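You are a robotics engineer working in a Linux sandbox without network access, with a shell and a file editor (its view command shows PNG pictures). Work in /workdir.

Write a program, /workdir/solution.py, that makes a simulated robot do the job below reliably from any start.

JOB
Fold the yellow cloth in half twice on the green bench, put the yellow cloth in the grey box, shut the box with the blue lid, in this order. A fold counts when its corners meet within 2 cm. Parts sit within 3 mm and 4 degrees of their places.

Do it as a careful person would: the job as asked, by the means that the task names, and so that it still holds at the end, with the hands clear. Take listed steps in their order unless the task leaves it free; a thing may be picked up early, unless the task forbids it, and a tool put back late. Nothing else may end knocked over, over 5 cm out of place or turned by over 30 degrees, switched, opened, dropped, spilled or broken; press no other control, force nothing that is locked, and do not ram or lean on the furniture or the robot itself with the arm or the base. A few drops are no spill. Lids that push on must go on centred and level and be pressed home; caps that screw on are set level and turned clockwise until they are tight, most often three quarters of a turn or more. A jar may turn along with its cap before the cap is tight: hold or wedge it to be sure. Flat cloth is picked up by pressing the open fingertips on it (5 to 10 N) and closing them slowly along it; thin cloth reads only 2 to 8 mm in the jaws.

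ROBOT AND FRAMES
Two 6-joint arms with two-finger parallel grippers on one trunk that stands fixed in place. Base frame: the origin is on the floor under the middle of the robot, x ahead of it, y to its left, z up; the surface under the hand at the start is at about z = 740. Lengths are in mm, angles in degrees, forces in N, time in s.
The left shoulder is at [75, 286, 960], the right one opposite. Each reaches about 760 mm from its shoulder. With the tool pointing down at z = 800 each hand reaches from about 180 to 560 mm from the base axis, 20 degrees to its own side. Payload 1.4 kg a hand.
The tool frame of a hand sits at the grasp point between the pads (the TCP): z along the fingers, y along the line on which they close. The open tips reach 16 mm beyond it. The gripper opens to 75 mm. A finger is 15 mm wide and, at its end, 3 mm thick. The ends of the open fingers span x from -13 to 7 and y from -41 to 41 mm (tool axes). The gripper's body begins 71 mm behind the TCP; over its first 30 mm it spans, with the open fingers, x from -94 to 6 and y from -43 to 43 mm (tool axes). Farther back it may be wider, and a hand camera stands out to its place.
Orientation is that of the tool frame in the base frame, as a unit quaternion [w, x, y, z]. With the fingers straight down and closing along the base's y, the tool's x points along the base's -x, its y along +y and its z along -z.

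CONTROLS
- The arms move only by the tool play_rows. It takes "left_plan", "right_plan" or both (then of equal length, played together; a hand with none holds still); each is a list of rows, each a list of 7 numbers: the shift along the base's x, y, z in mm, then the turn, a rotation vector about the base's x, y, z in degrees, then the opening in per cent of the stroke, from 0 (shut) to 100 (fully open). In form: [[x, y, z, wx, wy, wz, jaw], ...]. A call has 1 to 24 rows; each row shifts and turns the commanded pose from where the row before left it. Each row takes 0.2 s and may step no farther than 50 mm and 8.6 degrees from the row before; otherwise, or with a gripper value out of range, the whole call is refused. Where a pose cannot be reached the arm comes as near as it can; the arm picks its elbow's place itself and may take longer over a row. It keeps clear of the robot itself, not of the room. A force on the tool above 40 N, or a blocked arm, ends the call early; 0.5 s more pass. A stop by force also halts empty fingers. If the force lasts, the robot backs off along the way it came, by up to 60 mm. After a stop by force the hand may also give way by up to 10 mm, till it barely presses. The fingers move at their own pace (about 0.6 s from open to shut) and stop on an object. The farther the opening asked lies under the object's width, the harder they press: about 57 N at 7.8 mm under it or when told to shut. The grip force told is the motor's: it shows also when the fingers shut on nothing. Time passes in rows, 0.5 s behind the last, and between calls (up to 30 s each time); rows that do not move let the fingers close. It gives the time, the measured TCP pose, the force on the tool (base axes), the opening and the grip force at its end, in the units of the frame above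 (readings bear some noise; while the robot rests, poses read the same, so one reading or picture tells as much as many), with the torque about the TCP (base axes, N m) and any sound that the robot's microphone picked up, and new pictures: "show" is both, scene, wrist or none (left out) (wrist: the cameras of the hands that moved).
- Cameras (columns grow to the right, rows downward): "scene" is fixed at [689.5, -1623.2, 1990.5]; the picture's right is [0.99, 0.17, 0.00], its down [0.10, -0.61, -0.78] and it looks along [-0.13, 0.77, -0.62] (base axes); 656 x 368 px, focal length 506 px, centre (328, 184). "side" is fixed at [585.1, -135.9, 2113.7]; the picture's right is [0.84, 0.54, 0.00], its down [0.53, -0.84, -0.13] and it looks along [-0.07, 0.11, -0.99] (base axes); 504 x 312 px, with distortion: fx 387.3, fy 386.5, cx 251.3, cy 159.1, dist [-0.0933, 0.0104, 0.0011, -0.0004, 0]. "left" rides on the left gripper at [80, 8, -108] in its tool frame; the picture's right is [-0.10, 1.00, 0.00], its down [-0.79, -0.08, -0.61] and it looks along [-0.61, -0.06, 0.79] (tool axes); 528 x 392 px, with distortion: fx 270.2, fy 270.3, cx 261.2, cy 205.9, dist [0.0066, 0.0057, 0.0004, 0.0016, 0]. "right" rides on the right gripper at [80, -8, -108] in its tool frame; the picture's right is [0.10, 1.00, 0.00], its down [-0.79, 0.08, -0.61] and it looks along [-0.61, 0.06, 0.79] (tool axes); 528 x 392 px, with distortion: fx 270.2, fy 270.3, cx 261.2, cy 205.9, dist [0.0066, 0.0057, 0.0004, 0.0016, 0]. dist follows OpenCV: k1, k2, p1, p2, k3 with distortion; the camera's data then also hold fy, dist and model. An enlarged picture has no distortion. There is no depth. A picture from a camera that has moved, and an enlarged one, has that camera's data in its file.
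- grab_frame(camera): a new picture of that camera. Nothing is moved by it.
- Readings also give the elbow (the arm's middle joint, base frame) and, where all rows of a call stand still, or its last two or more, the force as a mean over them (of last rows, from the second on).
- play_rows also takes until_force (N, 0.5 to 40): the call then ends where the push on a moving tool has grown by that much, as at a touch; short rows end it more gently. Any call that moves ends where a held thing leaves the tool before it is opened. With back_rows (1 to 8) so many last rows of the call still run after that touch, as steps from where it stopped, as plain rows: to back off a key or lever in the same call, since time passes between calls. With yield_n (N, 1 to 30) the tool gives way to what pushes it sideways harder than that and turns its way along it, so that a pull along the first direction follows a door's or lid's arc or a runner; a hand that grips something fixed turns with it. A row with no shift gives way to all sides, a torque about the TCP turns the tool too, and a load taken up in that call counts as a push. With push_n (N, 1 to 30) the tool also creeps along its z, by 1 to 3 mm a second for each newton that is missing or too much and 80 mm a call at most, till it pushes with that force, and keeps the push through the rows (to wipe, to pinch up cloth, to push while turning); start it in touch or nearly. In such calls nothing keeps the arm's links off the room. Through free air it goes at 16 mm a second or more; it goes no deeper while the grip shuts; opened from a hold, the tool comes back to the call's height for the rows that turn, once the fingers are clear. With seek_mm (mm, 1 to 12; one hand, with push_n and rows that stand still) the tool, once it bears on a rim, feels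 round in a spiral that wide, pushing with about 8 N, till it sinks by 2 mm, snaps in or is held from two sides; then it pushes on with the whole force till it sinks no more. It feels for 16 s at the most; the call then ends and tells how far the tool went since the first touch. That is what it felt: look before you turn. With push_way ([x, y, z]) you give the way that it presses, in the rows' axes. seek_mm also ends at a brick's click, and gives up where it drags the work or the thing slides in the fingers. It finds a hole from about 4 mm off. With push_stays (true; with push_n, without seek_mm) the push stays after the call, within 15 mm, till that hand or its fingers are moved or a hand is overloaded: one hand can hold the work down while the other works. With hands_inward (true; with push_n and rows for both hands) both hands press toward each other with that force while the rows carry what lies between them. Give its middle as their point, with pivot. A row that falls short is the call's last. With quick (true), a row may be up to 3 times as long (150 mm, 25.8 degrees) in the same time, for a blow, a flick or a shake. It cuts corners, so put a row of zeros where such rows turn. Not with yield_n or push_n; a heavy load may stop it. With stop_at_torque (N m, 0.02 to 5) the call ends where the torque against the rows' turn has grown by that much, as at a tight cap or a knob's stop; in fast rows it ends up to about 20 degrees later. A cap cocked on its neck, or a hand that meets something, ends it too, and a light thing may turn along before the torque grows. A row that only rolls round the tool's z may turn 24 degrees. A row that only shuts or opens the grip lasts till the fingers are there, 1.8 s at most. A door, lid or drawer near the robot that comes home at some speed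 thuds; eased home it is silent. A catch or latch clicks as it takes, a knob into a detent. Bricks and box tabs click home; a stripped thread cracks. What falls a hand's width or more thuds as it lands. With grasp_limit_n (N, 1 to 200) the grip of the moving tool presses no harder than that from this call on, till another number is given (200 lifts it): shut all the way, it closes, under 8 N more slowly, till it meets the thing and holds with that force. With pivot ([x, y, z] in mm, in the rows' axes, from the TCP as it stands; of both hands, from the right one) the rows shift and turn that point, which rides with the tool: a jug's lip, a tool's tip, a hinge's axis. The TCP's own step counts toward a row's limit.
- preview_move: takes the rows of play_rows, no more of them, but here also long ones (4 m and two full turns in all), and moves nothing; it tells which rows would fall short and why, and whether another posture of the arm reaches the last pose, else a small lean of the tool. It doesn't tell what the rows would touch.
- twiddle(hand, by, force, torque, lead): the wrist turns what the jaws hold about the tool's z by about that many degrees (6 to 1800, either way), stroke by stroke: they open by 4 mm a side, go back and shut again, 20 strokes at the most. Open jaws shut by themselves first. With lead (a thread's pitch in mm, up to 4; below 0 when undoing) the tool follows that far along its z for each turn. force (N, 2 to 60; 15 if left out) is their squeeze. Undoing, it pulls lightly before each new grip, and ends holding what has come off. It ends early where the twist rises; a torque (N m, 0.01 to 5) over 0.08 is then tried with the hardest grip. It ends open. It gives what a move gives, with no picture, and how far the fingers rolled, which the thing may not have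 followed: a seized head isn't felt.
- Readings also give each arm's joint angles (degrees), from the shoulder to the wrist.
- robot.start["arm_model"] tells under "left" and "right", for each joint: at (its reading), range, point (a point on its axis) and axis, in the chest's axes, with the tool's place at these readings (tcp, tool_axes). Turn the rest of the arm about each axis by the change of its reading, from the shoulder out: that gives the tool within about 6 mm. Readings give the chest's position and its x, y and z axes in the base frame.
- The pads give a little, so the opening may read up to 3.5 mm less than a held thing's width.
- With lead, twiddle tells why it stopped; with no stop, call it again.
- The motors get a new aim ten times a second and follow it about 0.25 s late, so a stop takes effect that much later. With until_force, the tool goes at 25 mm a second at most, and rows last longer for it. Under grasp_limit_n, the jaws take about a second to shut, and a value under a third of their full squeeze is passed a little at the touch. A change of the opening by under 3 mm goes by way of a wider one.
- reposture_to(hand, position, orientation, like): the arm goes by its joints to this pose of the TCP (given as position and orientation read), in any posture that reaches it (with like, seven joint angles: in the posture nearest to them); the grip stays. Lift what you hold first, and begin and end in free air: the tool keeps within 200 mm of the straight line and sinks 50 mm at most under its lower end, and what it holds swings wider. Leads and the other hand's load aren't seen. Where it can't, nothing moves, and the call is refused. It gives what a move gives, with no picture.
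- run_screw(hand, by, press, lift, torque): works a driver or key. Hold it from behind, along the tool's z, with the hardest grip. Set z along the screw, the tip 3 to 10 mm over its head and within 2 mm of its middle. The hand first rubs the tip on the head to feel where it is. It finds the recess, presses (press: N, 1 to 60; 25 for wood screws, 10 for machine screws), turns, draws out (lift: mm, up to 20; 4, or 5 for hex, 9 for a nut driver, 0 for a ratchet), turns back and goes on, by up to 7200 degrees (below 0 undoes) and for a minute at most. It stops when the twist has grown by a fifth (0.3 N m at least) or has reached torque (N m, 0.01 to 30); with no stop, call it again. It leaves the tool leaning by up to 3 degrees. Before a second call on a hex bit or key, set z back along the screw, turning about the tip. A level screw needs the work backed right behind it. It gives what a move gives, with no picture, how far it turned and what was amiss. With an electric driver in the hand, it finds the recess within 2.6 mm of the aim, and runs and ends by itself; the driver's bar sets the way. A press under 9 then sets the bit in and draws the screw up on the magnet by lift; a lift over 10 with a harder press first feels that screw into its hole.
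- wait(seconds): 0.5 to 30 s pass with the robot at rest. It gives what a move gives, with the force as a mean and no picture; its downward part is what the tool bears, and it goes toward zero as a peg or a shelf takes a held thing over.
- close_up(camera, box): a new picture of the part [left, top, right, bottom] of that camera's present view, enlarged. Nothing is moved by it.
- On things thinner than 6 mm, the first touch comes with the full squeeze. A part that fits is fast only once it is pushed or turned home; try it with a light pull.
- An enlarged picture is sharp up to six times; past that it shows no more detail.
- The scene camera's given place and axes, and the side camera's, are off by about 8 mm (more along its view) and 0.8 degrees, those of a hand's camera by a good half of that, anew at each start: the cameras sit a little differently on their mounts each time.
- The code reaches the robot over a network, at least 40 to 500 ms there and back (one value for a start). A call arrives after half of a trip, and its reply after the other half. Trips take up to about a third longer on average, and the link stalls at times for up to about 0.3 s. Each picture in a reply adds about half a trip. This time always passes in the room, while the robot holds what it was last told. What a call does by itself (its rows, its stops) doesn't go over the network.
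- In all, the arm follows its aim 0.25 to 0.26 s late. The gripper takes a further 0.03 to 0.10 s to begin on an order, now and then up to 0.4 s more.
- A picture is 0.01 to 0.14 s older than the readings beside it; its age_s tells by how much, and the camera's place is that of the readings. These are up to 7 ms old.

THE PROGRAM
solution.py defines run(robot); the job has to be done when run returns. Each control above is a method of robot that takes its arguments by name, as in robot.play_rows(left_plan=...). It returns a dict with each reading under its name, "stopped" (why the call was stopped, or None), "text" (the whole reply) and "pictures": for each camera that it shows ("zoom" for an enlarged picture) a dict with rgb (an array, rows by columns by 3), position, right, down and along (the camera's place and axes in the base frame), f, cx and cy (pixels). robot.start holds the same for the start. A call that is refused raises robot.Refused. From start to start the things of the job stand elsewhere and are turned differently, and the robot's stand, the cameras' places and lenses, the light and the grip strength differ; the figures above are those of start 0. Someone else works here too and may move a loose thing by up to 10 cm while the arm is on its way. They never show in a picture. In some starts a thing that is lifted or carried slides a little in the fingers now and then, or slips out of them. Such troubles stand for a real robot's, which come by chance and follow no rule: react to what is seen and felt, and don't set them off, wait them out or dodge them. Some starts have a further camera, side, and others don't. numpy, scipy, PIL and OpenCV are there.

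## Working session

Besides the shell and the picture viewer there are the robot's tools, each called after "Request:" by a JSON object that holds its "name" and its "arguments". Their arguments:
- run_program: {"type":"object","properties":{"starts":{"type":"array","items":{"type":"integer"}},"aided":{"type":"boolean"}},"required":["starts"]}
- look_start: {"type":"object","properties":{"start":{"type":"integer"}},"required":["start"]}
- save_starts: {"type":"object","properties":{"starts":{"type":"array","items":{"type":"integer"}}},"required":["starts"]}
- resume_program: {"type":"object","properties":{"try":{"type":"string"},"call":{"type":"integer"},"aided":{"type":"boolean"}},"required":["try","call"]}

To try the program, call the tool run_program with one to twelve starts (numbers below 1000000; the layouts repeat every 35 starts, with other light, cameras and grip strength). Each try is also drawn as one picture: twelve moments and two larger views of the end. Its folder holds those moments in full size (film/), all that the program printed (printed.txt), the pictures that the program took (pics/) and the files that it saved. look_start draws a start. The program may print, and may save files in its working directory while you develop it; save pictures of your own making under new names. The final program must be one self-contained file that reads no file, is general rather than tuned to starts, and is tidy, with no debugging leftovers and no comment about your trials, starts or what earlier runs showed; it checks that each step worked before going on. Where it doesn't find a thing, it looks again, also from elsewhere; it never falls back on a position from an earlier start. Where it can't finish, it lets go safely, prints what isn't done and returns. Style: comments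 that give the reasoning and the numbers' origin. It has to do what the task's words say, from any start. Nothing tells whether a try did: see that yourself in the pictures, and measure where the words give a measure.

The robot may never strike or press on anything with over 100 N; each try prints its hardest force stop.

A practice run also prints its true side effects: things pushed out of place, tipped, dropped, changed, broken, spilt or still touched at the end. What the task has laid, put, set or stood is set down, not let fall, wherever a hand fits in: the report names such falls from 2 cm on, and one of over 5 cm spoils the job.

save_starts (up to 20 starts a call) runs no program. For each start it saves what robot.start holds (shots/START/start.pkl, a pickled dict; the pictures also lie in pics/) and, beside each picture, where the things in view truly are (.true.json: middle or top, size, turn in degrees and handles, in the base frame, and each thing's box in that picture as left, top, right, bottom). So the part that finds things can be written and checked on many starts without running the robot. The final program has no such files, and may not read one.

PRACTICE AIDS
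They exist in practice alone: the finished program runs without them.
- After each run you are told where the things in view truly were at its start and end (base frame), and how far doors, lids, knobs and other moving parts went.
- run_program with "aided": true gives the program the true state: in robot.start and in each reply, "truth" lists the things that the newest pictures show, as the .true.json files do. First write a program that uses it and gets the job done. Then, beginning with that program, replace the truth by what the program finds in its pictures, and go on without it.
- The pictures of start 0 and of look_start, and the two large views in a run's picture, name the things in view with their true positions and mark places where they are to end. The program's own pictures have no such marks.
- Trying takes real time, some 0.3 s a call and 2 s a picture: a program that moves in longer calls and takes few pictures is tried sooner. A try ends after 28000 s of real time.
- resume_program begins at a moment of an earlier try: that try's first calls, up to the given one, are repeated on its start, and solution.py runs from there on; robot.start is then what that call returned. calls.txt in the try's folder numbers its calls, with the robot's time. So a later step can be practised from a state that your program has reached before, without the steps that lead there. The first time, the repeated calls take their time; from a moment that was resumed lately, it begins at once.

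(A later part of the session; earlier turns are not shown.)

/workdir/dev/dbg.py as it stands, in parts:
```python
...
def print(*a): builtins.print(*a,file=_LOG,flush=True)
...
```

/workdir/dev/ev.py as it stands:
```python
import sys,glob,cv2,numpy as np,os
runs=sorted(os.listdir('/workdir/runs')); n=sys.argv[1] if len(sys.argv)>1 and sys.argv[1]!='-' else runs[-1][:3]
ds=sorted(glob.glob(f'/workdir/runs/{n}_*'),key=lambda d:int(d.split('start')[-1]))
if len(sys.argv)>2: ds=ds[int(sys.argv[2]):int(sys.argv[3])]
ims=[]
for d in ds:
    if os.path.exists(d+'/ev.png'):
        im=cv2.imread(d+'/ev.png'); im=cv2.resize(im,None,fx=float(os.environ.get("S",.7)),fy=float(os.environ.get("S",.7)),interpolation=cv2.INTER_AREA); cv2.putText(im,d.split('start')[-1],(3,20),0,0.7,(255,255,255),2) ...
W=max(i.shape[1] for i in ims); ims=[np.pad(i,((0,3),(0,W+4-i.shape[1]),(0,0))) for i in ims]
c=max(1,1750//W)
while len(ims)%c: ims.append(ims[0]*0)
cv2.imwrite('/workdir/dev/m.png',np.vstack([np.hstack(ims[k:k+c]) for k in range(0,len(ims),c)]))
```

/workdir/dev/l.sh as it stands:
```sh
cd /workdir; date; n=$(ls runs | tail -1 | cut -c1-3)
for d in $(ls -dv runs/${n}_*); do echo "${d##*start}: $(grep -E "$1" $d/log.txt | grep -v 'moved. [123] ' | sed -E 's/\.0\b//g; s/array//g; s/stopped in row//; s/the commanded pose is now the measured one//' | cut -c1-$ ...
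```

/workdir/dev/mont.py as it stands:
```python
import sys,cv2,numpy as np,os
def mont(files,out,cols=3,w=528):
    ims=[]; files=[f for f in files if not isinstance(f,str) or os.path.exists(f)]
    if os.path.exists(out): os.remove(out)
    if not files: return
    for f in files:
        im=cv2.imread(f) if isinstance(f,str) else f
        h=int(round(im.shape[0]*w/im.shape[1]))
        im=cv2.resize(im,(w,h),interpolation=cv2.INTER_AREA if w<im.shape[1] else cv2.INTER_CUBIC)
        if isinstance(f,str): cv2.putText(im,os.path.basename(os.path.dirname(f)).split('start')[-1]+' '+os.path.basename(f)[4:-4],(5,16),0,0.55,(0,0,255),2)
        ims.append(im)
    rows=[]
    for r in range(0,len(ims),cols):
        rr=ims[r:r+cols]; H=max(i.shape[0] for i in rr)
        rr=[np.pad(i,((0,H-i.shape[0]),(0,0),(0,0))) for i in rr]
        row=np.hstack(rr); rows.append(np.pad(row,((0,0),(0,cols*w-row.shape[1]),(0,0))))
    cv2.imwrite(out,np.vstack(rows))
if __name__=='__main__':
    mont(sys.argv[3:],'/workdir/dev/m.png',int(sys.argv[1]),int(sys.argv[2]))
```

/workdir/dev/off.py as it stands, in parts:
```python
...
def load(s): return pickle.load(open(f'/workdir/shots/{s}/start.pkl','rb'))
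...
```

```bash
cd /workdir && W=62 bash dev/l.sh 'VAR|TROUBLE|regrip |roll1'; S=.8 python3 dev/ev.py
```

```text
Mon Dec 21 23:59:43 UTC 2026
0: VAR {'rx': 38, 'rforce': 5}|regrip [124, 122] 3 1.7|roll1 r 141.9 [426.  -25.7 744.5] err [-3.   2.9  0.3] [ 1.2 -|roll1 r 143.5 [416.3 -25.8 744.8] err [-12.7   2.8   0.7] [ 1.|roll1 r 167.1 [412.1 -28.3 744.6] err [-2.4  2.4  0.5] [ 1.  -|roll1 r 168.7 [406.1 -26.3 745.4] err [-8.3  4.4  1.2] [ 0.7 -|roll1 r 169.8 [402.3 -26.  744.9] err [-12.1   4.7   0.7] [ 0.|
2: VAR {'rx': 55}|regrip [122, 124] 6 2.1|roll1 r 128.3 [417.6 -82.6 745. ] err [-8.6  1.7 -0.7] [ 0.9 -|roll1 r 129.4 [411.2 -81.9 745. ] err [-15.    2.3  -0.7] [ 0.|roll1 r 150.5 [407.2 -81.6 744.9] err [-7.8  2.9 -0.8] [ 0.6 -|roll1 r 151.5 [403.4 -80.6 745.4] err [-11.6   3.9  -0.3] [ 0.|
3: VAR {'rx': 75}|regrip [125, 125] 3.9 2|roll1 r 142.3 [444.1 -36.  743.1] err [-9.8  1.6 -2.4] [ 0.4 -|roll1 r 143.5 [440.  -36.  743.3] err [-13.9   1.7  -2.1] [ 0.|roll1 r 166.9 [432.2 -36.2 743. ] err [-9.5  2.2 -2.5] [ 0.2 -|roll1 r 168.2 [426.9 -35.1 743.5] err [-14.9   3.3  -1.9] [ 0.|
9: VAR {'rx': 38}|regrip [132, 120] 4.8 1.7|roll1 r 135.1 [401.1 -39.6 744.9] err [-7.1  2.5 -0.1] [ 0.7 -|roll1 r 136.3 [393.2 -39.  744.5] err [-15.    3.1  -0.5] [ 0.|roll1 r 156.7 [383.8 -45.4 744.2] err [-8.3  3.2 -0.8] [ 0.8 -|roll1 r 157.8 [377.7 -44.1 744.5] err [-14.4   4.5  -0.5] [ 0.|
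12: VAR {'rx': 28}|regrip [134, 124] 3.5 1.8|roll1 r 132.4 [400.8 -63.6 744.4] err [-8.3  1.1 -1.4] [ 0.4 -|roll1 r 133.6 [395.  -63.6 744.7] err [-14.1   1.1  -1.1] [ 0.|roll1 r 155.4 [392.8 -63.8 745.2] err [-8.2  0.9 -0.7] [ 0.2 -|roll1 r 156.4 [386.2 -63.2 745.2] err [-14.8   1.6  -0.6] [ 0.|
13: VAR {'rx': 38}|regrip [125, 124] 4.2 1.7|roll1 r 142.2 [402.4 -59.9 744.7] err [-7.7  3.3 -0.7] [ 0.7 -|roll1 r 143.4 [397.8 -58.5 744.8] err [-12.3   4.7  -0.6] [ 0.|roll1 r 167.7 [393.5 -56.  744.6] err [-8.2  4.3 -0.8] [ 0.5 -|roll1 r 168.8 [390.2 -54.8 744.5] err [-11.5   5.6  -1. ] [ 0.|
15: VAR {'rx': 55}|regrip [123, 124] 3.7 1.8|roll1 r 164.8 [422.3 -65.3 744.6] err [-8.4  2.5 -0.2] [ 1.  -|roll1 r 166.2 [416.4 -64.9 745. ] err [-14.3   2.8   0.2] [ 1.|roll1 r 190.5 [413.6 -65.4 744.1] err [-6.   4.1 -0.7] [ 0.4 -|roll1 r 191.9 [406.5 -64.7 744.4] err [-13.1   4.7  -0.4] [ 0.|
19: VAR {'rx': 38, 'ry': 24}|regrip [123, 123] 5.5 1.9|roll1 r 135.6 [428.5 -75.3 744.3] err [-6.9  1.4 -0.2] [ 1.  -|roll1 r 136.8 [423.1 -75.1 744.4] err [-12.3   1.7  -0.1] [ 1.|roll1 r 157.4 [415.4 -73.9 743.8] err [-7.3  2.3 -0.8] [ 0.7 -|roll1 r 158.6 [410.3 -73.2 743.9] err [-12.5   3.   -0.7] [ 0.|
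20: VAR {'rx': 38, 'rforce': 1.5}|regrip [123, 122] 4.2 2.1|roll1 r 150.2 [391.6 -38.7 745.4] err [-12.3   0.6   0. ] [ 0.|roll1 r 173.5 [378.8 -41.  745.1] err [-11.7   2.2  -0.3] [ 0.|roll1 r 174.7 [378.2 -41.4 745.3] err [-12.3   1.8  -0.1] [ 0.|
24: VAR {'rx': 28}|regrip [125, 124] 5.8 2.1|roll1 r 166.2 [413.5 -43.7 744.8] err [-7.5  1.7 -0.4] [ 0.8 -|roll1 r 167.8 [406.7 -43.8 744.9] err [-14.3   1.6  -0.3] [ 0.|roll1 r 196.3 [406.2 -43.8 744.1] err [-6.2  3.3 -1. ] [ 0.3 -|roll1 r 197.9 [400.9 -42.7 744.2] err [-11.5   4.4  -0.9] [ 0.|
```

View /workdir/dev/m.png

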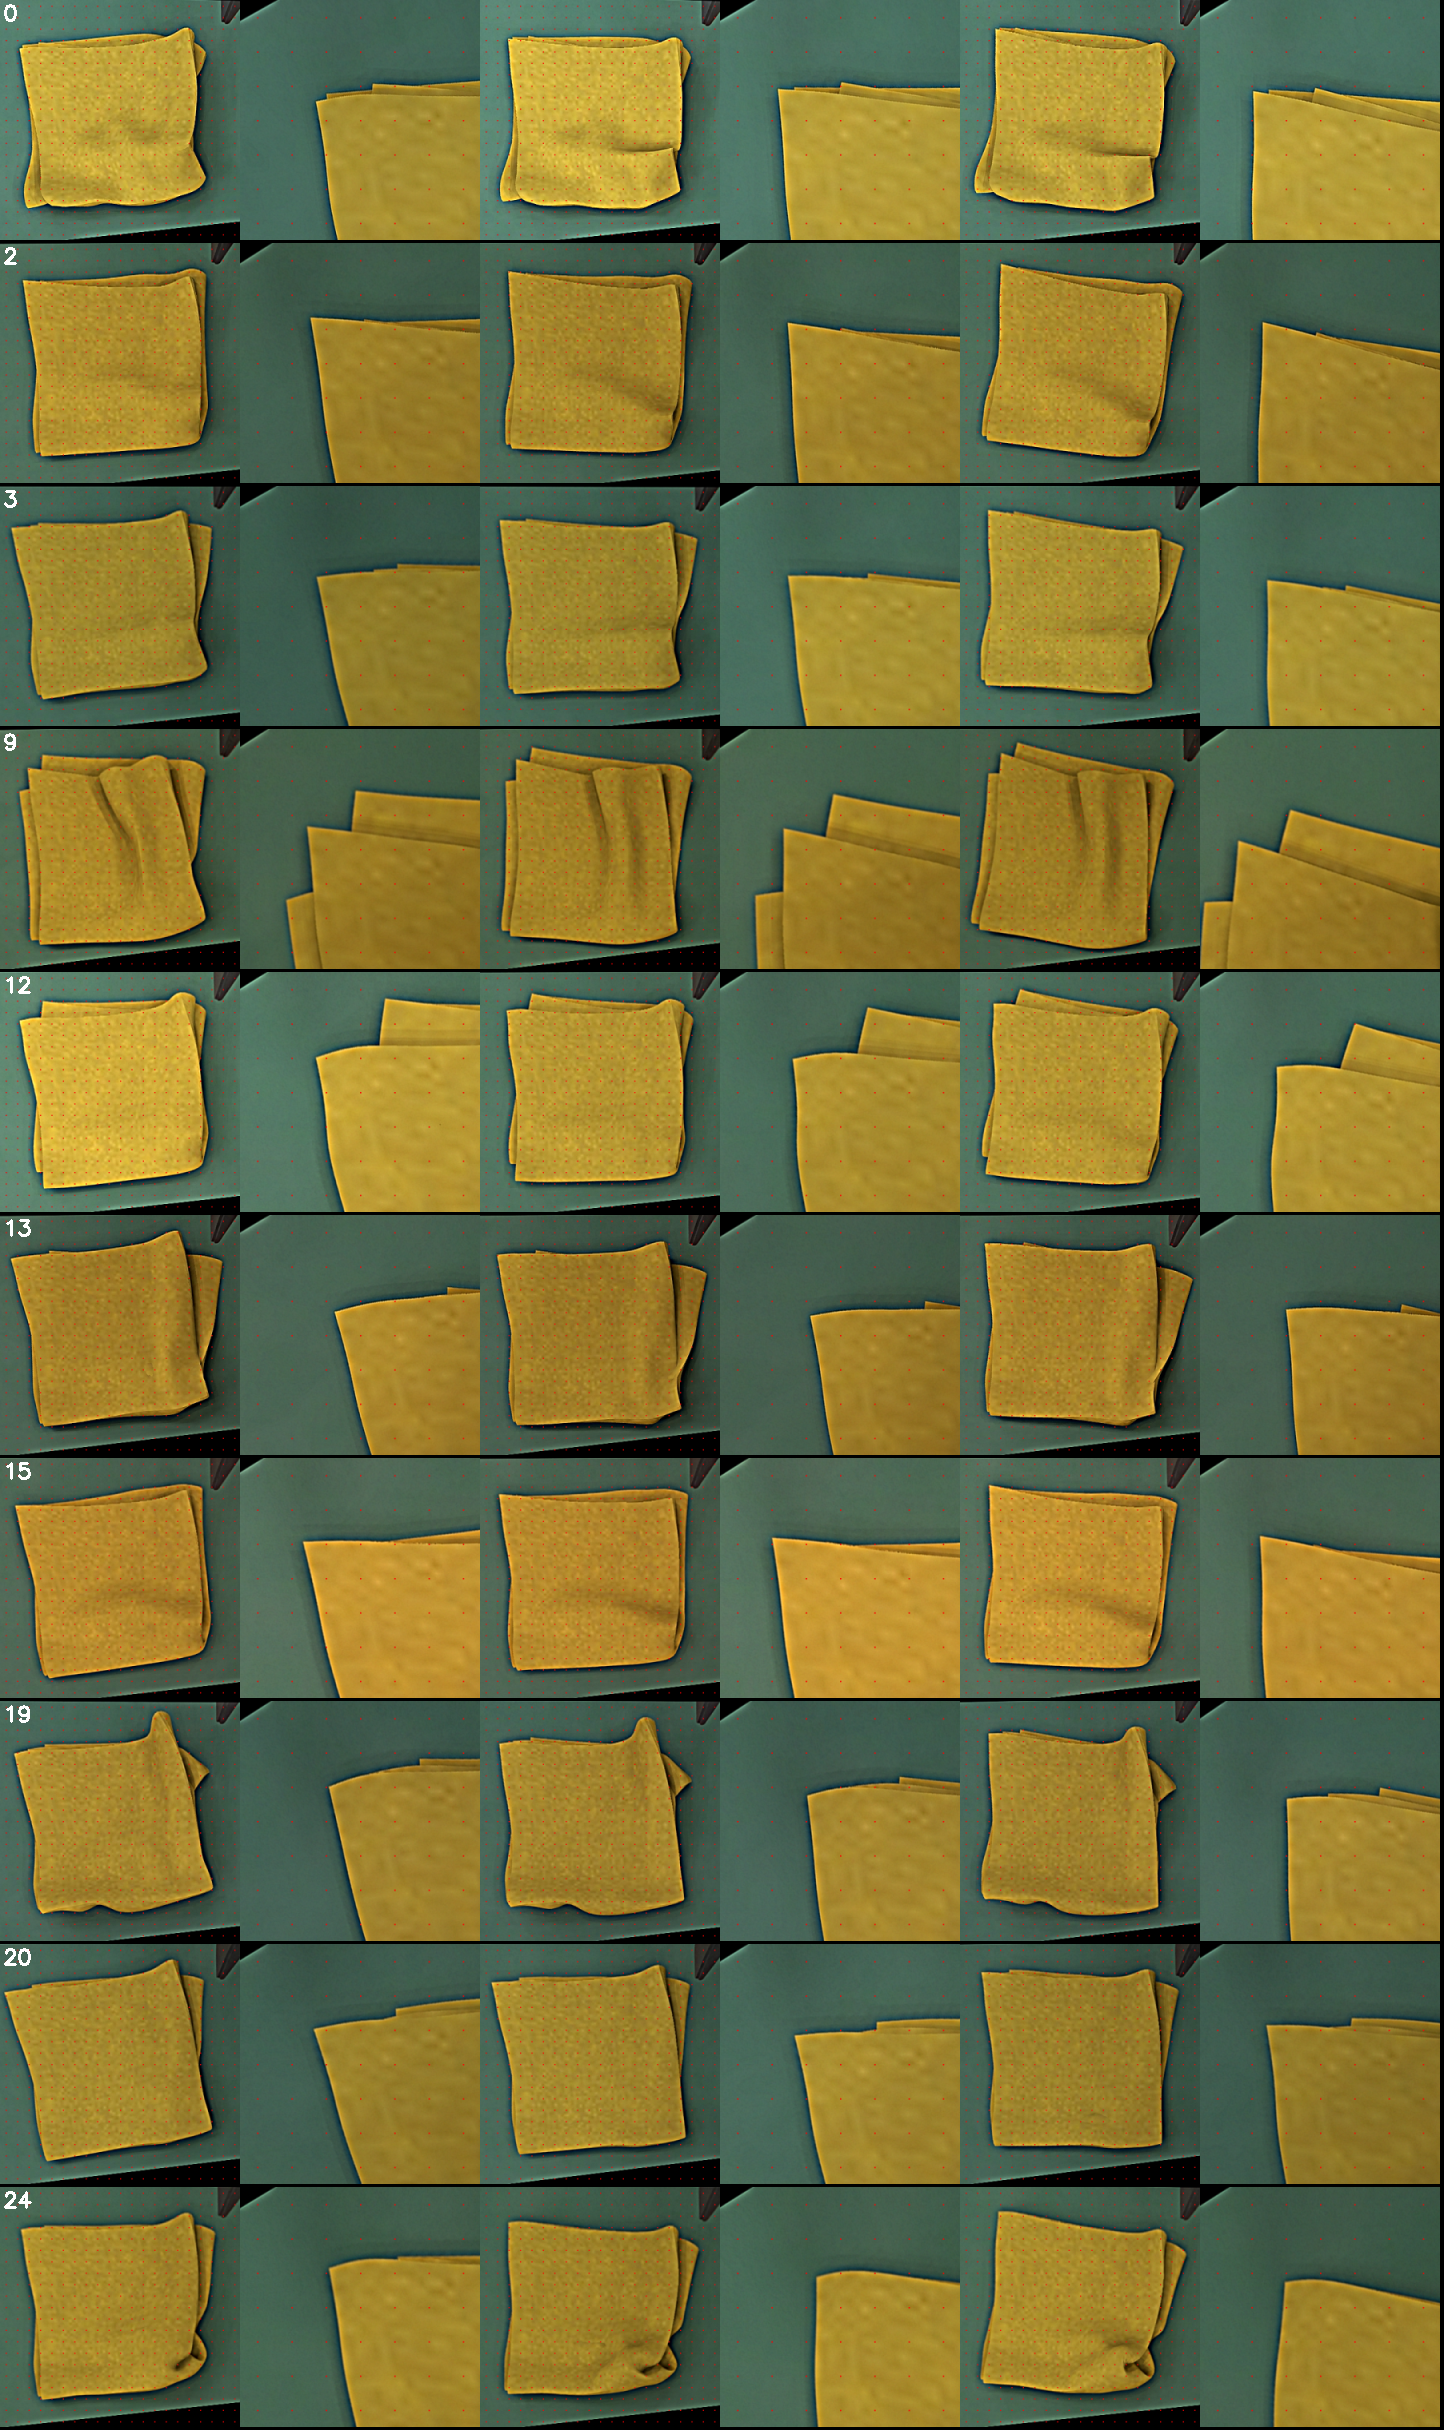

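```bash
cd /workdir && cat dev/t_flip.py; grep -l -i "flip" dev/*.py dev/src_055/*; for f in e15 e16 e17 e18 e19 e20 e21 e22 e23 e24 e25 e27; do echo "== $f: $(grep -E '^def ' dev/$f.py | cut -c5-40 | tr '\n' ' ')"; done
```

```text
import pickle,types,sys
exec(open('/workdir/src/a_base.py').read()); exec(open('/workdir/src/b_job.py').read())
def note(*a): pass
st=pickle.load(open('/workdir/shots/0/start.pkl','rb'))
rig=Rig(types.SimpleNamespace(start=st)); print(rig.left.lengths, rig.left.shoulder, rig.left.base, rig.left.limits.tolist(), rig.left.wrist)
T=((26,26),(20,32),(32,20),(14,38),(38,14),(8,44),(44,8))
for th in (45,35,20,0):
  for name,lean,z in (('pick',3,741),('rel0',0,750),('rel-20',-20,750)):
    print('theta',th,name)
    for x in range(280,560,20):
        row=''
        for y in range(-160,121,20):
            ok=[i for i,t in enumerate(T) if all(a.reaches(*p,4.0) for a,p in pair(rig,np.array([x,y,z*1.]),th,110,t,lean).items())]
            row+=str(ok[0]) if ok else '.'
        if row.strip('.'): print(' ',x,row)
dev/e15.py
dev/e18.py
dev/e22.py
dev/e24.py
dev/r22.py
== e15: side_by_side(rig, middle, angle, spa sweep(rig, sheet, pins, way, opening track(views, sheet, end, bench, shif flip(rig, sheet, loose, P): run(robot): 
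== e16: side_by_side(rig, middle, angle, spa sweep(rig, pins, way, P, watch): run(robot): 
== e17: fold1(rig, sheet, size, site, final, fold2(rig, sheet, size, loose, P): run(robot): 
== e18: side_by_side(rig, middle, angle, spa sweep(rig, arm, pin, way, opening, f track(views, sheet, end, bench, shif frame(sheet, loose): flip(rig, sheet, loose): run(robot): 
== e19: sweep(rig, arm, pin, way, opening, f pack(rig, packet, loose, size): run(robot): 
== e20: blade(edge, yaw, lean, opening, tilt pack(rig, packet, loose, size): run(robot): 
== e21: blade(edge, yaw, lean, opening, s=1, run(robot): 
== e22: blade(edge, yaw, lean, opening, roll upright(arm, tip, angle, tilt, lean) sweep(rig, arm, pin, way, opening, f track(views, sheet, end, bench, shif frame(sheet, loose): flip(rig, sheet, loose): run(robot): 
== e23: blade(edge, yaw, lean, opening, roll run(robot): 
== e24: hands(rig, middle, angle, span, tilt sweep(rig, arm, pin, way, opening, f free_end(views, bench, corner, way,  flip(rig, sheet, loose, size): packet_views(rig,sheet,corner): run(robot): 
== e25: fold1(rig, sheet, size, site, final) edge_picture(rig,arm,edge,n,tag,half wide(rig,arm): fold2(rig, sheet, size, loose): packet_views(rig,sheet): run(robot): 
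== e27: blade(edge, yaw, lean, opening, tilt pack(rig, packet, facing, size): run(robot): 
```

```bash
cd /workdir && sed -n 1,98p dev/e24.py; grep -l "flip" runs/*/solution.py 2>/dev/null | cut -d/ -f2 | cut -c1-3 | uniq -c; ls runs | cut -c1-3 | uniq -c | tr '\n' ' '
```

```text
def hands(rig, middle, angle, span, tilt, lean, lower=0):
    return pair(rig, middle, angle, span, tilt, lean)

def sweep(rig, arm, pin, way, opening, force):
    jaws=list(np.linspace(opening,0,2+int(opening/6))[1:])+[0,0]
    rig.play({arm:[arm.order(pin[0]-way*j/2,pin[1],-force*UP+P['side']*way) for j in jaws]},jaws)
    note('  swept',arm.name,'w',arm.width,'lag',(pin[0]-arm.tip())@way,(pin[0]-arm.tip())@np.cross(UP,way),'z',arm.tip()[2]-rig.bench)
    arm.trim=np.zeros(6)

def free_end(views, bench, corner, way, width=148):
    """fits the free end: corner = its open (left) corner"""
    points=np.vstack([v.on_level(v.cloth_border(3),bench+2) for v in views])
    def local(x,p): return (p-np.r_[x[:2],bench])@turn(UP*x[2])
    def miss(x,p):
        q=local(x,p); return np.max([-q[:,0],q[:,1],-q[:,1]-x[3]],axis=0)
    x=x0=np.r_[corner[:2],bearing(way),width]
    for gate in (60,30,15,8):
        near=points[(local(x,points)[:,0]<70)&(np.abs(miss(x,points))<gate)]
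        x=fit([(lambda x:miss(x,near),np.arange(4))],x0,[40,40,10,3],[gate/2,gate/4,gate/5],x)
    note('free end',x,x0,len(near),np.median(np.abs(miss(x,near))))
    return np.r_[x[:2],bench],x[2],x[3]

def flip(rig, sheet, loose, size):
    bite,opening,span,inset=P['bite'],P['opening'],P['span'],P['inset']
    oa,sa=rig.arms
    k=sheet.facing(loose); way=unit(sheet.edges[k]); near=sheet.corners[k]
    if way[0]<0: way,near=-way,sheet.corners[(k+1)%4]
    angle=bearing(way); inward=heading(angle-90); tilts=P['tilts']
    middle=near+bite*way+(inset+span/2)*inward+UP
    pins=pair(rig,middle,angle,span,tilts,P['lean'])
    note('flip',middle,angle,sheet.lengths)
    grips=shifted(pins,-way*opening/2)
    rig.travel(raised(grips,70),opening)
    rig.move([shifted(grips,25*UP)],80); rig.move([shifted(grips,12*UP)],50); rig.settle(shifted(grips,12*UP))
    rig.press(grips,P['force'])
    sweep(rig,sa,pins[sa],way,opening,P['force']); tipzoom(rig,sa,'Yspine',90)
    up=P['up'][0]*way-P['up'][1]*inward+P['up'][2]*UP
    rig.move([{sa:pins[sa]},eased(shifted({sa:pins[sa]},up*[.3,.3,.55])),eased(shifted({sa:pins[sa]},up))],50)
    tipzoom(rig,oa,'Yraised',90)
    sweep(rig,oa,pins[oa],way,opening,P['force2']); tipzoom(rig,oa,'Yshut',90)
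    rig.move([{oa:pins[oa]}],80)
    span+=P['pull']
    carry(rig,[pair(rig,middle+(35*way+55*UP),angle,span,tilts)],50)
    tipzoom(rig,oa,'Yup',130)
    L=size-bite; tl=(22,22)
    edge=np.array([P['xn'],P['y'],rig.bench]); fin=P['final']; w=heading(fin); D=P['drag']
    carry(rig,[pair(rig,middle+f*way+h*UP,angle,span,tl,5) for f,h in ((90,170),(110,L+15))],80)
    carry(rig,[pair(rig,edge-(D+10)*w+(L+15)*UP,fin,span,tl,5)],70)
    snap(rig,oa,'Yhang')
    half=size/2-bite
    carry(rig,[pair(rig,edge+f*w+h*UP,fin,span,tl,l) for f,h,l in ((5-D,L-8,5),(size/2+15-D,half-5,10),(size/2+40,half-15,15))],50)
    carry(rig,[pair(rig,edge+f*w+h*UP,fin,span,tl,l) for f,h,l in ((size/2-10,half-15,10),(95,85,5))],60)
    views=[rig.look(a) for a in rig.arms]
    for v in views: keep(v.rgb,'Ytrack')
    corner,angle,width=free_end(views,rig.bench,edge+74*heading(fin+90),w)
    way,inward=heading(angle),heading(angle-90)
    end=corner+(bite+P['short'])*way+(inset+P['span']/2)*inward
    path=[pair(rig,end+back*way+h*UP,angle,span,tl,l*P['lean2']) for back,h,l in ((45,60,.5),(18,28,1),(0,P['high'],1))]
    carry(rig,path,50); rig.settle(path[-1])
    tipzoom(rig,oa,'Ylaid',90); tipzoom(rig,sa,'Ylaid',90)
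    jaws=[5,10,16,22,22]; n=np.cos(np.radians(P['lean2']))*way+np.sin(np.radians(P['lean2']))*UP
    rig.play({a:[a.order(*eased(shifted(path[-1],n*j/2))[a]) for j in jaws] for a in rig.arms},jaws)
    for a in rig.arms: a.trim=np.zeros(6)
    end=shifted(path[-1],n*11-way*P['back']+P['rise']*UP)
    rig.move([eased(end),raised(end,70)],50)
    rig.places['cloth']=corner+75*way+75*inward
    rig.open_side=1; rig.way=-way; rig.corner=corner
    return -way

def packet_views(rig,sheet,corner):
    a=rig.right
    rig.travel({rig.left:rig.home(rig.left),a:viewpoint(a,sheet.middle+[-10,0,0],320,0,-12,18)},75)
    closeup(rig,a,sheet.middle,'Xpacket',half=110,step=.4)
    a=rig.left; C=min(sheet.corners,key=lambda p:np.linalg.norm(p-corner))
    rig.travel({rig.right:rig.home(rig.right)})
    rig.travel(eased({a:(C+[10,0,45],hand_axes(-45,20))}),75)
    v=View(rig.start0['pictures'][a.name],a); c=v.pixels(C+[8,-8,0])[0]; r=38*v.focal/np.linalg.norm(C-v.place)
    pic=rig.robot.close_up(camera=a.name,box=[int(max(0,c[0]-r)),int(max(0,c[1]-r)),int(min(528,c[0]+r)),int(min(392,c[1]+r))])['pictures']['zoom']
    im=pic['rgb'].copy(); w=View(pic,a)
    im=np.clip(im.astype(np.float32)*2.2-1.2*cv2.GaussianBlur(im,(0,0),8),0,255).astype(np.uint8)
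    for p in w.pixels([C+[i,j,4] for i in range(-40,41,10) for j in range(-40,41,10)]): cv2.circle(im,(int(p[0]),int(p[1])),2,(255,0,0),-1)
    keep(im,'Xside')

D=dict(bite=26,opening=34,force=7,force2=4,side=1,lean=2,high=12,span=110,pull=2,inset=22,up=(35,18,55),short=0,tilts=(20,28),
       xn=360.,y=0.,final=0,drag=30,lean2=35,back=35,rise=12)
VAR={2:{},3:{},12:dict(up=(50,26,60)),13:dict(up=(50,26,60)),14:dict(bite=22,opening=30),15:dict(bite=22,opening=30)}
def run(robot):
    global strip_site,P
    rig=Rig(robot); begin(rig); L,R=rig.arms
    P={**D,**VAR[which(robot)]}; note('VAR',VAR[which(robot)])
    strip_site=lambda rig,size:(np.array([445.,20,rig.bench]),55)
    sheet=survey(rig); size=sheet.lengths.mean()
    loose=fold_cloth(rig,sheet,FIRST,AHEAD,size)
    sheet=inspect(rig,10.0)
    checkpoint(rig,'s1',sheet=(sheet.corners,sheet.bows),loose=loose,size=size)
    loose=flip(rig,sheet,loose,size)
    sheet=inspect(rig,10.0); packet_views(rig,sheet,rig.corner)
    checkpoint(rig,'s2',sheet=(sheet.corners,sheet.bows),loose=loose,size=size)
      8 027
      6 028
      6 033
      1 040
      6 041
      6 043
      1 003       2 004       1 005       1 006       1 007       1 008       1 009       1 010       1 011       2 012       1 013       1 014       1 015       1 016       4 017       1 018       1 019       1 020       8 021       8 022       6 023       6 024       8 025       6 026       8 027       6 028       1 029       1 030       6 031       6 032       6 033       1 034       1 035       1 036       1 037       1 038       1 039       1 040       6 041       6 042       6 043       6 044       1 045       1 046       6 047       1 048       6 049       6 050       6 051       8 052       8 053       6 054       7 055       7 056      12 057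       8 058      12 059      10 060      10 061      10 062      10 063 
```

```bash
cd /workdir && ls runs/043_start2 runs/041_start2 | tr '\n' ' '; python3 dev/mont.py 6 280 $(ls runs/041_*/z*Xpacket*.png runs/043_*/z*Xpacket*.png) $(ls runs/043_*/z*Xside*.png)
```

```text
runs/041_start2: calls.txt film film.png log.txt pics printed.txt s1_42.ck s2_80.ck solution.py z01_shut.png z02_shut.png z03_lift_l.png z04_lift_r.png z05_inspect_l.png z06_inspect_r.png z07_Yspine_l.png z08_Yraised_r.png z09_Yshut_r.png z10_Yup_r.png z11_Ylaid_r.png z12_inspect_l.png z13_inspect_r.png z14_Xpacket.png  runs/043_start2: calls.txt film film.png log.txt pics printed.txt s1_43.ck solution.py z01_shut.png z02_shut.png z03_lift_l.png z04_lift_r.png z05_inspect_l.png z06_inspect_r.png z07_Yspine_r.png z08_Yraised_l.png z09_Yshut_l.png ls: cannot access 'runs/043_*/z*Xpacket*.png': No such file or directory
ls: cannot access 'runs/043_*/z*Xside*.png': No such file or directory
```

View /workdir/dev/m.png

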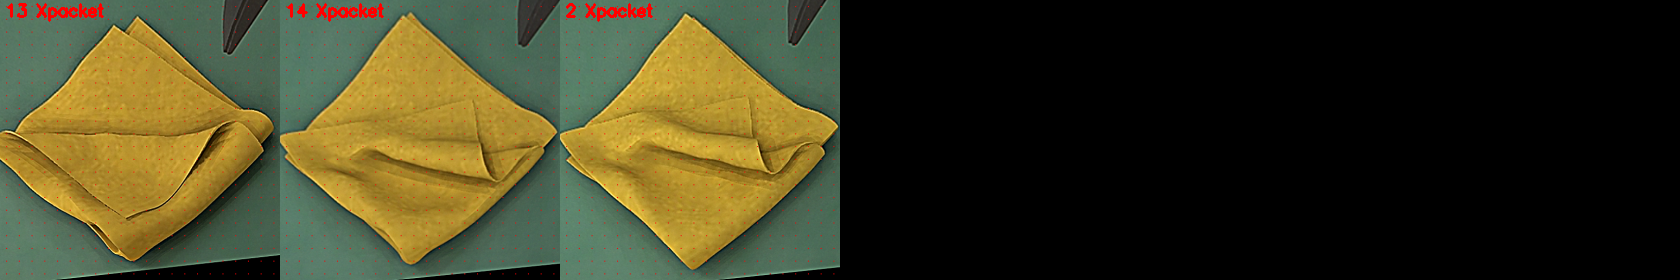

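```bash
cd /workdir && ls runs/063_start15 runs/063_start15/pics | tr '\n' ' '; python3 - <<'E'
import json,glob,numpy as np
for s in (0,2,3,12,13,15):
    f=sorted(glob.glob(f'shots/{s}/pics/*scene*.true.json'))[0]; t=json.load(open(f))
    t=t if isinstance(t,list) else t.get('things',t)
    c=[k for k in t if k['name']=='yellow cloth'][0]; print({k:v for k,v in c.items() if k not in('box','name')})
E
```

```text
runs/063_start15: calls.txt ev.png film film.png log.txt pics printed.txt s1_43.ck s2_76.ck s3_110.ck solution.py z01_inspect_l.png z02_inspect_r.png z03_inspect_l.png z04_inspect_r.png z05_inspect_l.png z06_inspect_r.png z07_inspect_l.png z08_inspect_r.png  runs/063_start15/pics: 000_left.json 000_left.png 000_right.json 000_right.png 000_scene.json 000_scene.png 000_side.json 000_side.png 001_scene.json 001_scene.png 002_side.json 002_side.png 006_left.json 006_left.png 007_right.json 007_right.png 010_left.json 010_left.png 011_right.json 011_right.png 014_left.json 014_left.png 015_right.json 015_right.png 017_left.json 017_left.png 018_right.json 018_right.png 021_left.json 021_left.png 022_right.json 022_right.png 026_left.json 026_left.png 027_right.json 027_right.png 032_left.json 032_left.png 033_right.json 033_right.png 037_left.json 037_left.png 038_right.json 038_right.png 050_left.json 050_left.png 051_right.json 051_right.png 058_left.json 058_left.png 059_right.json 059_right.png 068_left.json 068_left.png 069_right.json 069_right.png 077_left.json 077_left.png 088_left.json 088_left.png 089_right.json 089_right.png 091_zoom.json 091_zoom.png 093_zoom.json 093_zoom.png 107_left.json 107_left.png 108_right.json 108_right.png 111_zoom.json 111_zoom.png 113_zoom.json 113_zoom.png 127_left.json 127_left.png 128_right.json 128_right.png 130_zoom.json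 130_zoom.png 132_zoom.json 132_zoom.png {'centre': [379.0, -26.0, 741.0], 'corners': [[232.0, -181.0, 741.0], [535.0, -167.0, 741.0], [516.0, 134.0, 741.0], [213.0, 121.0, 742.0]], 'top_z': 742.0}
{'centre': [447.0, -26.0, 741.0], 'corners': [[570.0, -197.0, 741.0], [615.0, 102.0, 741.0], [315.0, 152.0, 742.0], [271.0, -147.0, 741.0]], 'top_z': 742.0}
{'centre': [392.0, 21.0, 741.0], 'corners': [[535.0, -133.0, 741.0], [543.0, 169.0, 741.0], [239.0, 182.0, 742.0], [232.0, -121.0, 741.0]], 'top_z': 742.0}
{'centre': [458.0, -19.0, 741.0], 'corners': [[579.0, -191.0, 741.0], [627.0, 107.0, 741.0], [328.0, 160.0, 742.0], [281.0, -139.0, 741.0]], 'top_z': 742.0}
{'centre': [426.0, -17.0, 741.0], 'corners': [[568.0, -173.0, 741.0], [578.0, 129.0, 741.0], [275.0, 145.0, 742.0], [265.0, -157.0, 741.0]], 'top_z': 742.0}
{'centre': [434.0, -15.0, 741.0], 'corners': [[278.0, -161.0, 741.0], [582.0, -165.0, 741.0], [580.0, 137.0, 741.0], [277.0, 141.0, 742.0]], 'top_z': 742.0}
```

```bash
cd /workdir && for n in 044 045 046 047 048 049 050 051 052 053 054 055 056 057 058 059 060 061; do f=$(ls runs/${n}_*/solution.py | head -1); echo "$n: $(grep -E '^VAR' $f | cut -c1-520)"; done
```

```text
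044: VAR={1:{},2:{},12:dict(extra=15),13:dict(extra=15),14:dict(opening=40,extra=15),15:dict(opening=40,extra=15)}
045: VAR={1:{},2:{},12:dict(extra=15),13:dict(extra=15),14:dict(opening=40,extra=15),15:dict(opening=40,extra=15)}
046: VAR={1:{},2:{},12:dict(extra=15),13:dict(extra=15),14:dict(opening=40,extra=15),15:dict(opening=40,extra=15)}
047: VAR={1:{},2:{},12:{},13:dict(opening=40),14:dict(opening=40),15:dict(opening=40)}
048: 
049: VAR={2:dict(off=6,drag1=15,deep=24),12:dict(off=6,drag1=15,deep=24,diag=25),15:dict(off=6,drag1=15,deep=24,diag=25),7:dict(off=6,drag1=30,deep=26),28:dict(off=6,drag1=30,deep=26,diag=25),16:dict(off=4,drag1=15)}
050: VAR={2:dict(opening=38),12:dict(opening=38,diag=25),15:dict(diag=25),7:dict(opening=38),28:dict(opening=38,diag=25),16:dict()}
051: VAR={2:dict(final=25,spine=2,slide=11),7:dict(final=25,spine=2,slide=15),12:dict(final=30,spine=2,slide=11,diag=-20),15:dict(slide=11),28:dict(slide=15),13:dict(final=25,spine=2,slide=0)}
052: VAR={2:dict(),7:dict(slope=14,lean=3),12:dict(diag=0,slope=14,sweep=.5),13:dict(diag=-40,lean=14),15:dict(final=30,wide=62),19:dict(diag=0,sweep=.5,lean=3),20:dict(diag=-25,slope=20,wide=42),24:dict(final=30,diag=-40,wide=62,sweep=.5)}
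053: VAR={2:dict(),7:dict(),12:dict(),19:dict(),13:dict(final=0,spine=1),15:dict(final=0,spine=1),20:dict(final=0,spine=1),24:dict(final=0,spine=1)}
054: VAR={2:[(18,24,5,0),(28,19,5,0)],12:[(28,19,5,0),(18,24,8,0)],13:[(18,24,5,10),(28,19,5,10)],15:[(28,19,8,10),(18,24,8,20)],20:[(18,24,8,-6),(28,19,8,-6)],24:[(28,19,3,-6),(12,24,8,5)]}
055: VAR={"all":dict(ez=1),2:dict(),12:dict(blift=0),13:dict(blift=200,gtilt=8),15:dict(blift=0,gtilt=25,bias=10),19:dict(blift=60,bias=10,depth=38),20:dict(blift=0,depth=38,gtilt=8),24:dict(blift=110,bias=15,depth=38,gtilt=22)}
056: VAR={}
057: VAR={"all":dict(only2=1,ez=1,skew=7),0:dict(relow=5,reopen=54),3:dict(relow=5,reopen=54),9:dict(relow=5,reopen=54),14:dict(relow=5,reopen=54),21:dict(relow=5,reopen=54),25:dict(relow=5,reopen=54)}
058: VAR={"all":dict(only2=1,relays=[dict(diag=-70),dict(diag=50),dict(slope=35),dict(slope=-25),dict(twist=-25),dict(twist=25),dict(drag=20),{}])}
059: VAR={'all':dict(only2=1),0:dict(regrips=((9,42),),repress=5,slope=16,diag=15),2:dict(regrips=((9,42),),repress=5,slope=16,diag=15),19:dict(regrips=((9,42),),repress=5,slope=16,diag=35),20:dict(regrips=((9,42),),repress=5,slope=16,diag=35),24:dict(regrips=((9,42),),repress=5,slope=16,diag=60),14:dict(regrips=((9,42),),repress=5,slope=16,diag=60),9:dict(regrips=((6,54),),diag=15),12:dict(regrips=((6,54),),diag=15),13:dict(regrips=((6,54),),diag=35),3:dict(regrips=((6,54),),diag=35),21:dict(regrips=((6,54),),diag=60),
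060: VAR={'rand':dict(reshift=[-5,0,5],htilt=[0,15],wiggle=[0,0,70])}
061: VAR={0:dict(entry=-45,hang=170),2:dict(entry=-45,hang=170),3:dict(entry=-45,hang=170,out=220),12:dict(entry=-45,hang=170,out=220),13:dict(entry=-45,hang=170,out=220,cross=80),9:dict(cross=80),15:dict(out=220),19:dict(out=220,cross=80)}
```

```bash
cd /workdir && S=.55 python3 dev/ev.py 058; python3 -c "
import cv2; print(cv2.imread('dev/m.png').shape)"
```

```text
(1344, 1819, 3)
```

View /workdir/dev/m.png

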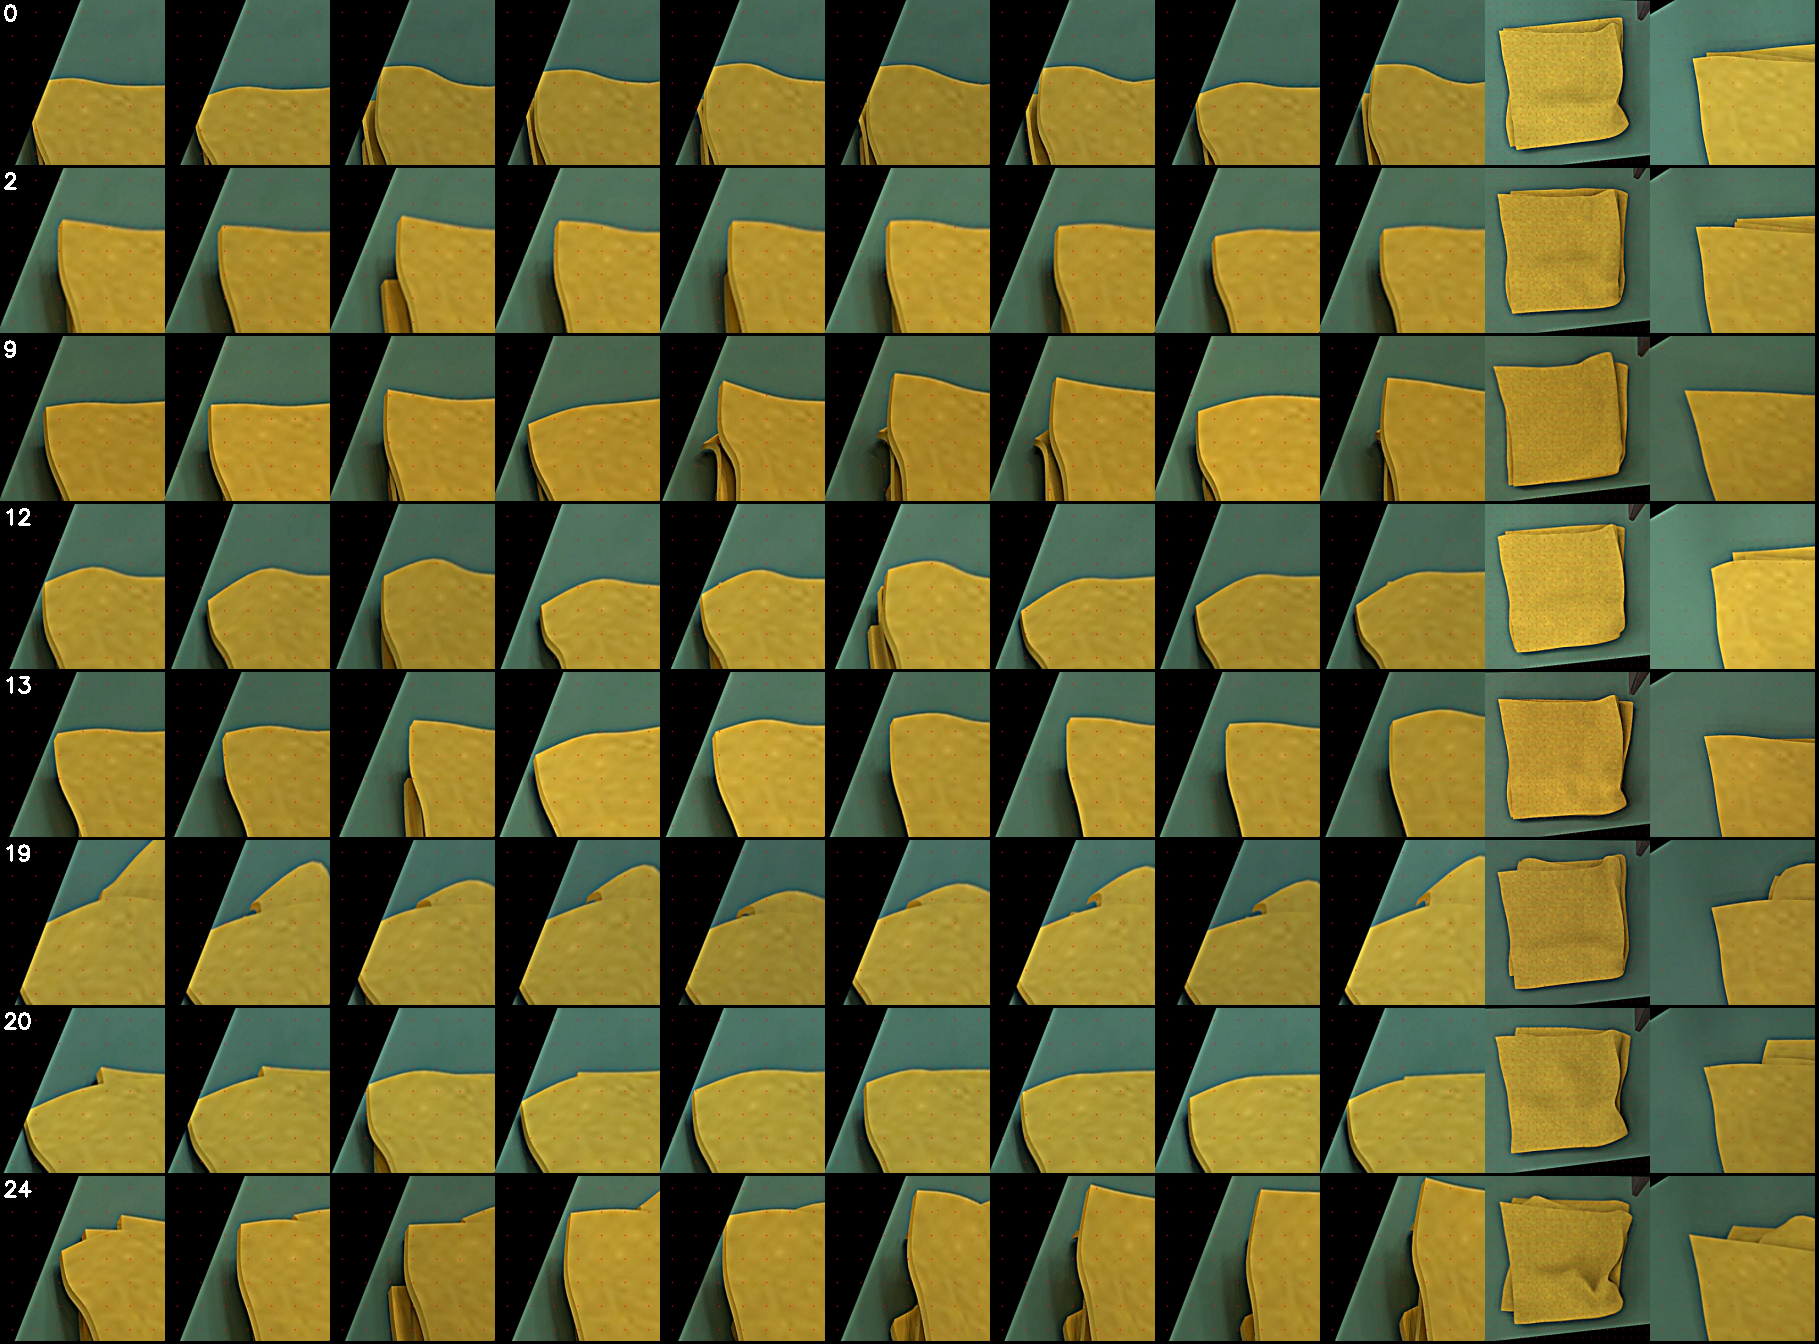

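```bash
cd /workdir && S=.7 python3 dev/ev.py 059; grep -h VAR runs/059_*/log.txt | head -0; for d in $(ls -dv runs/059_*); do echo "${d##*start} $(grep VAR $d/log.txt)"; done
```

```text
0 VAR {'regrips': ((9, 42),), 'repress': 5, 'slope': 16, 'diag': 15}
2 VAR {'regrips': ((9, 42),), 'repress': 5, 'slope': 16, 'diag': 15}
3 VAR {'regrips': ((6, 54),), 'diag': 35}
9 VAR {'regrips': ((6, 54),), 'diag': 15}
12 VAR {'regrips': ((6, 54),), 'diag': 15}
13 VAR {'regrips': ((6, 54),), 'diag': 35}
14 VAR {'regrips': ((9, 42),), 'repress': 5, 'slope': 16, 'diag': 60}
19 VAR {'regrips': ((9, 42),), 'repress': 5, 'slope': 16, 'diag': 35}
20 VAR {'regrips': ((9, 42),), 'repress': 5, 'slope': 16, 'diag': 35}
21 VAR {'regrips': ((6, 54),), 'diag': 60}
24 VAR {'regrips': ((9, 42),), 'repress': 5, 'slope': 16, 'diag': 60}
25 VAR {'regrips': ((6, 54),), 'diag': 60}
```

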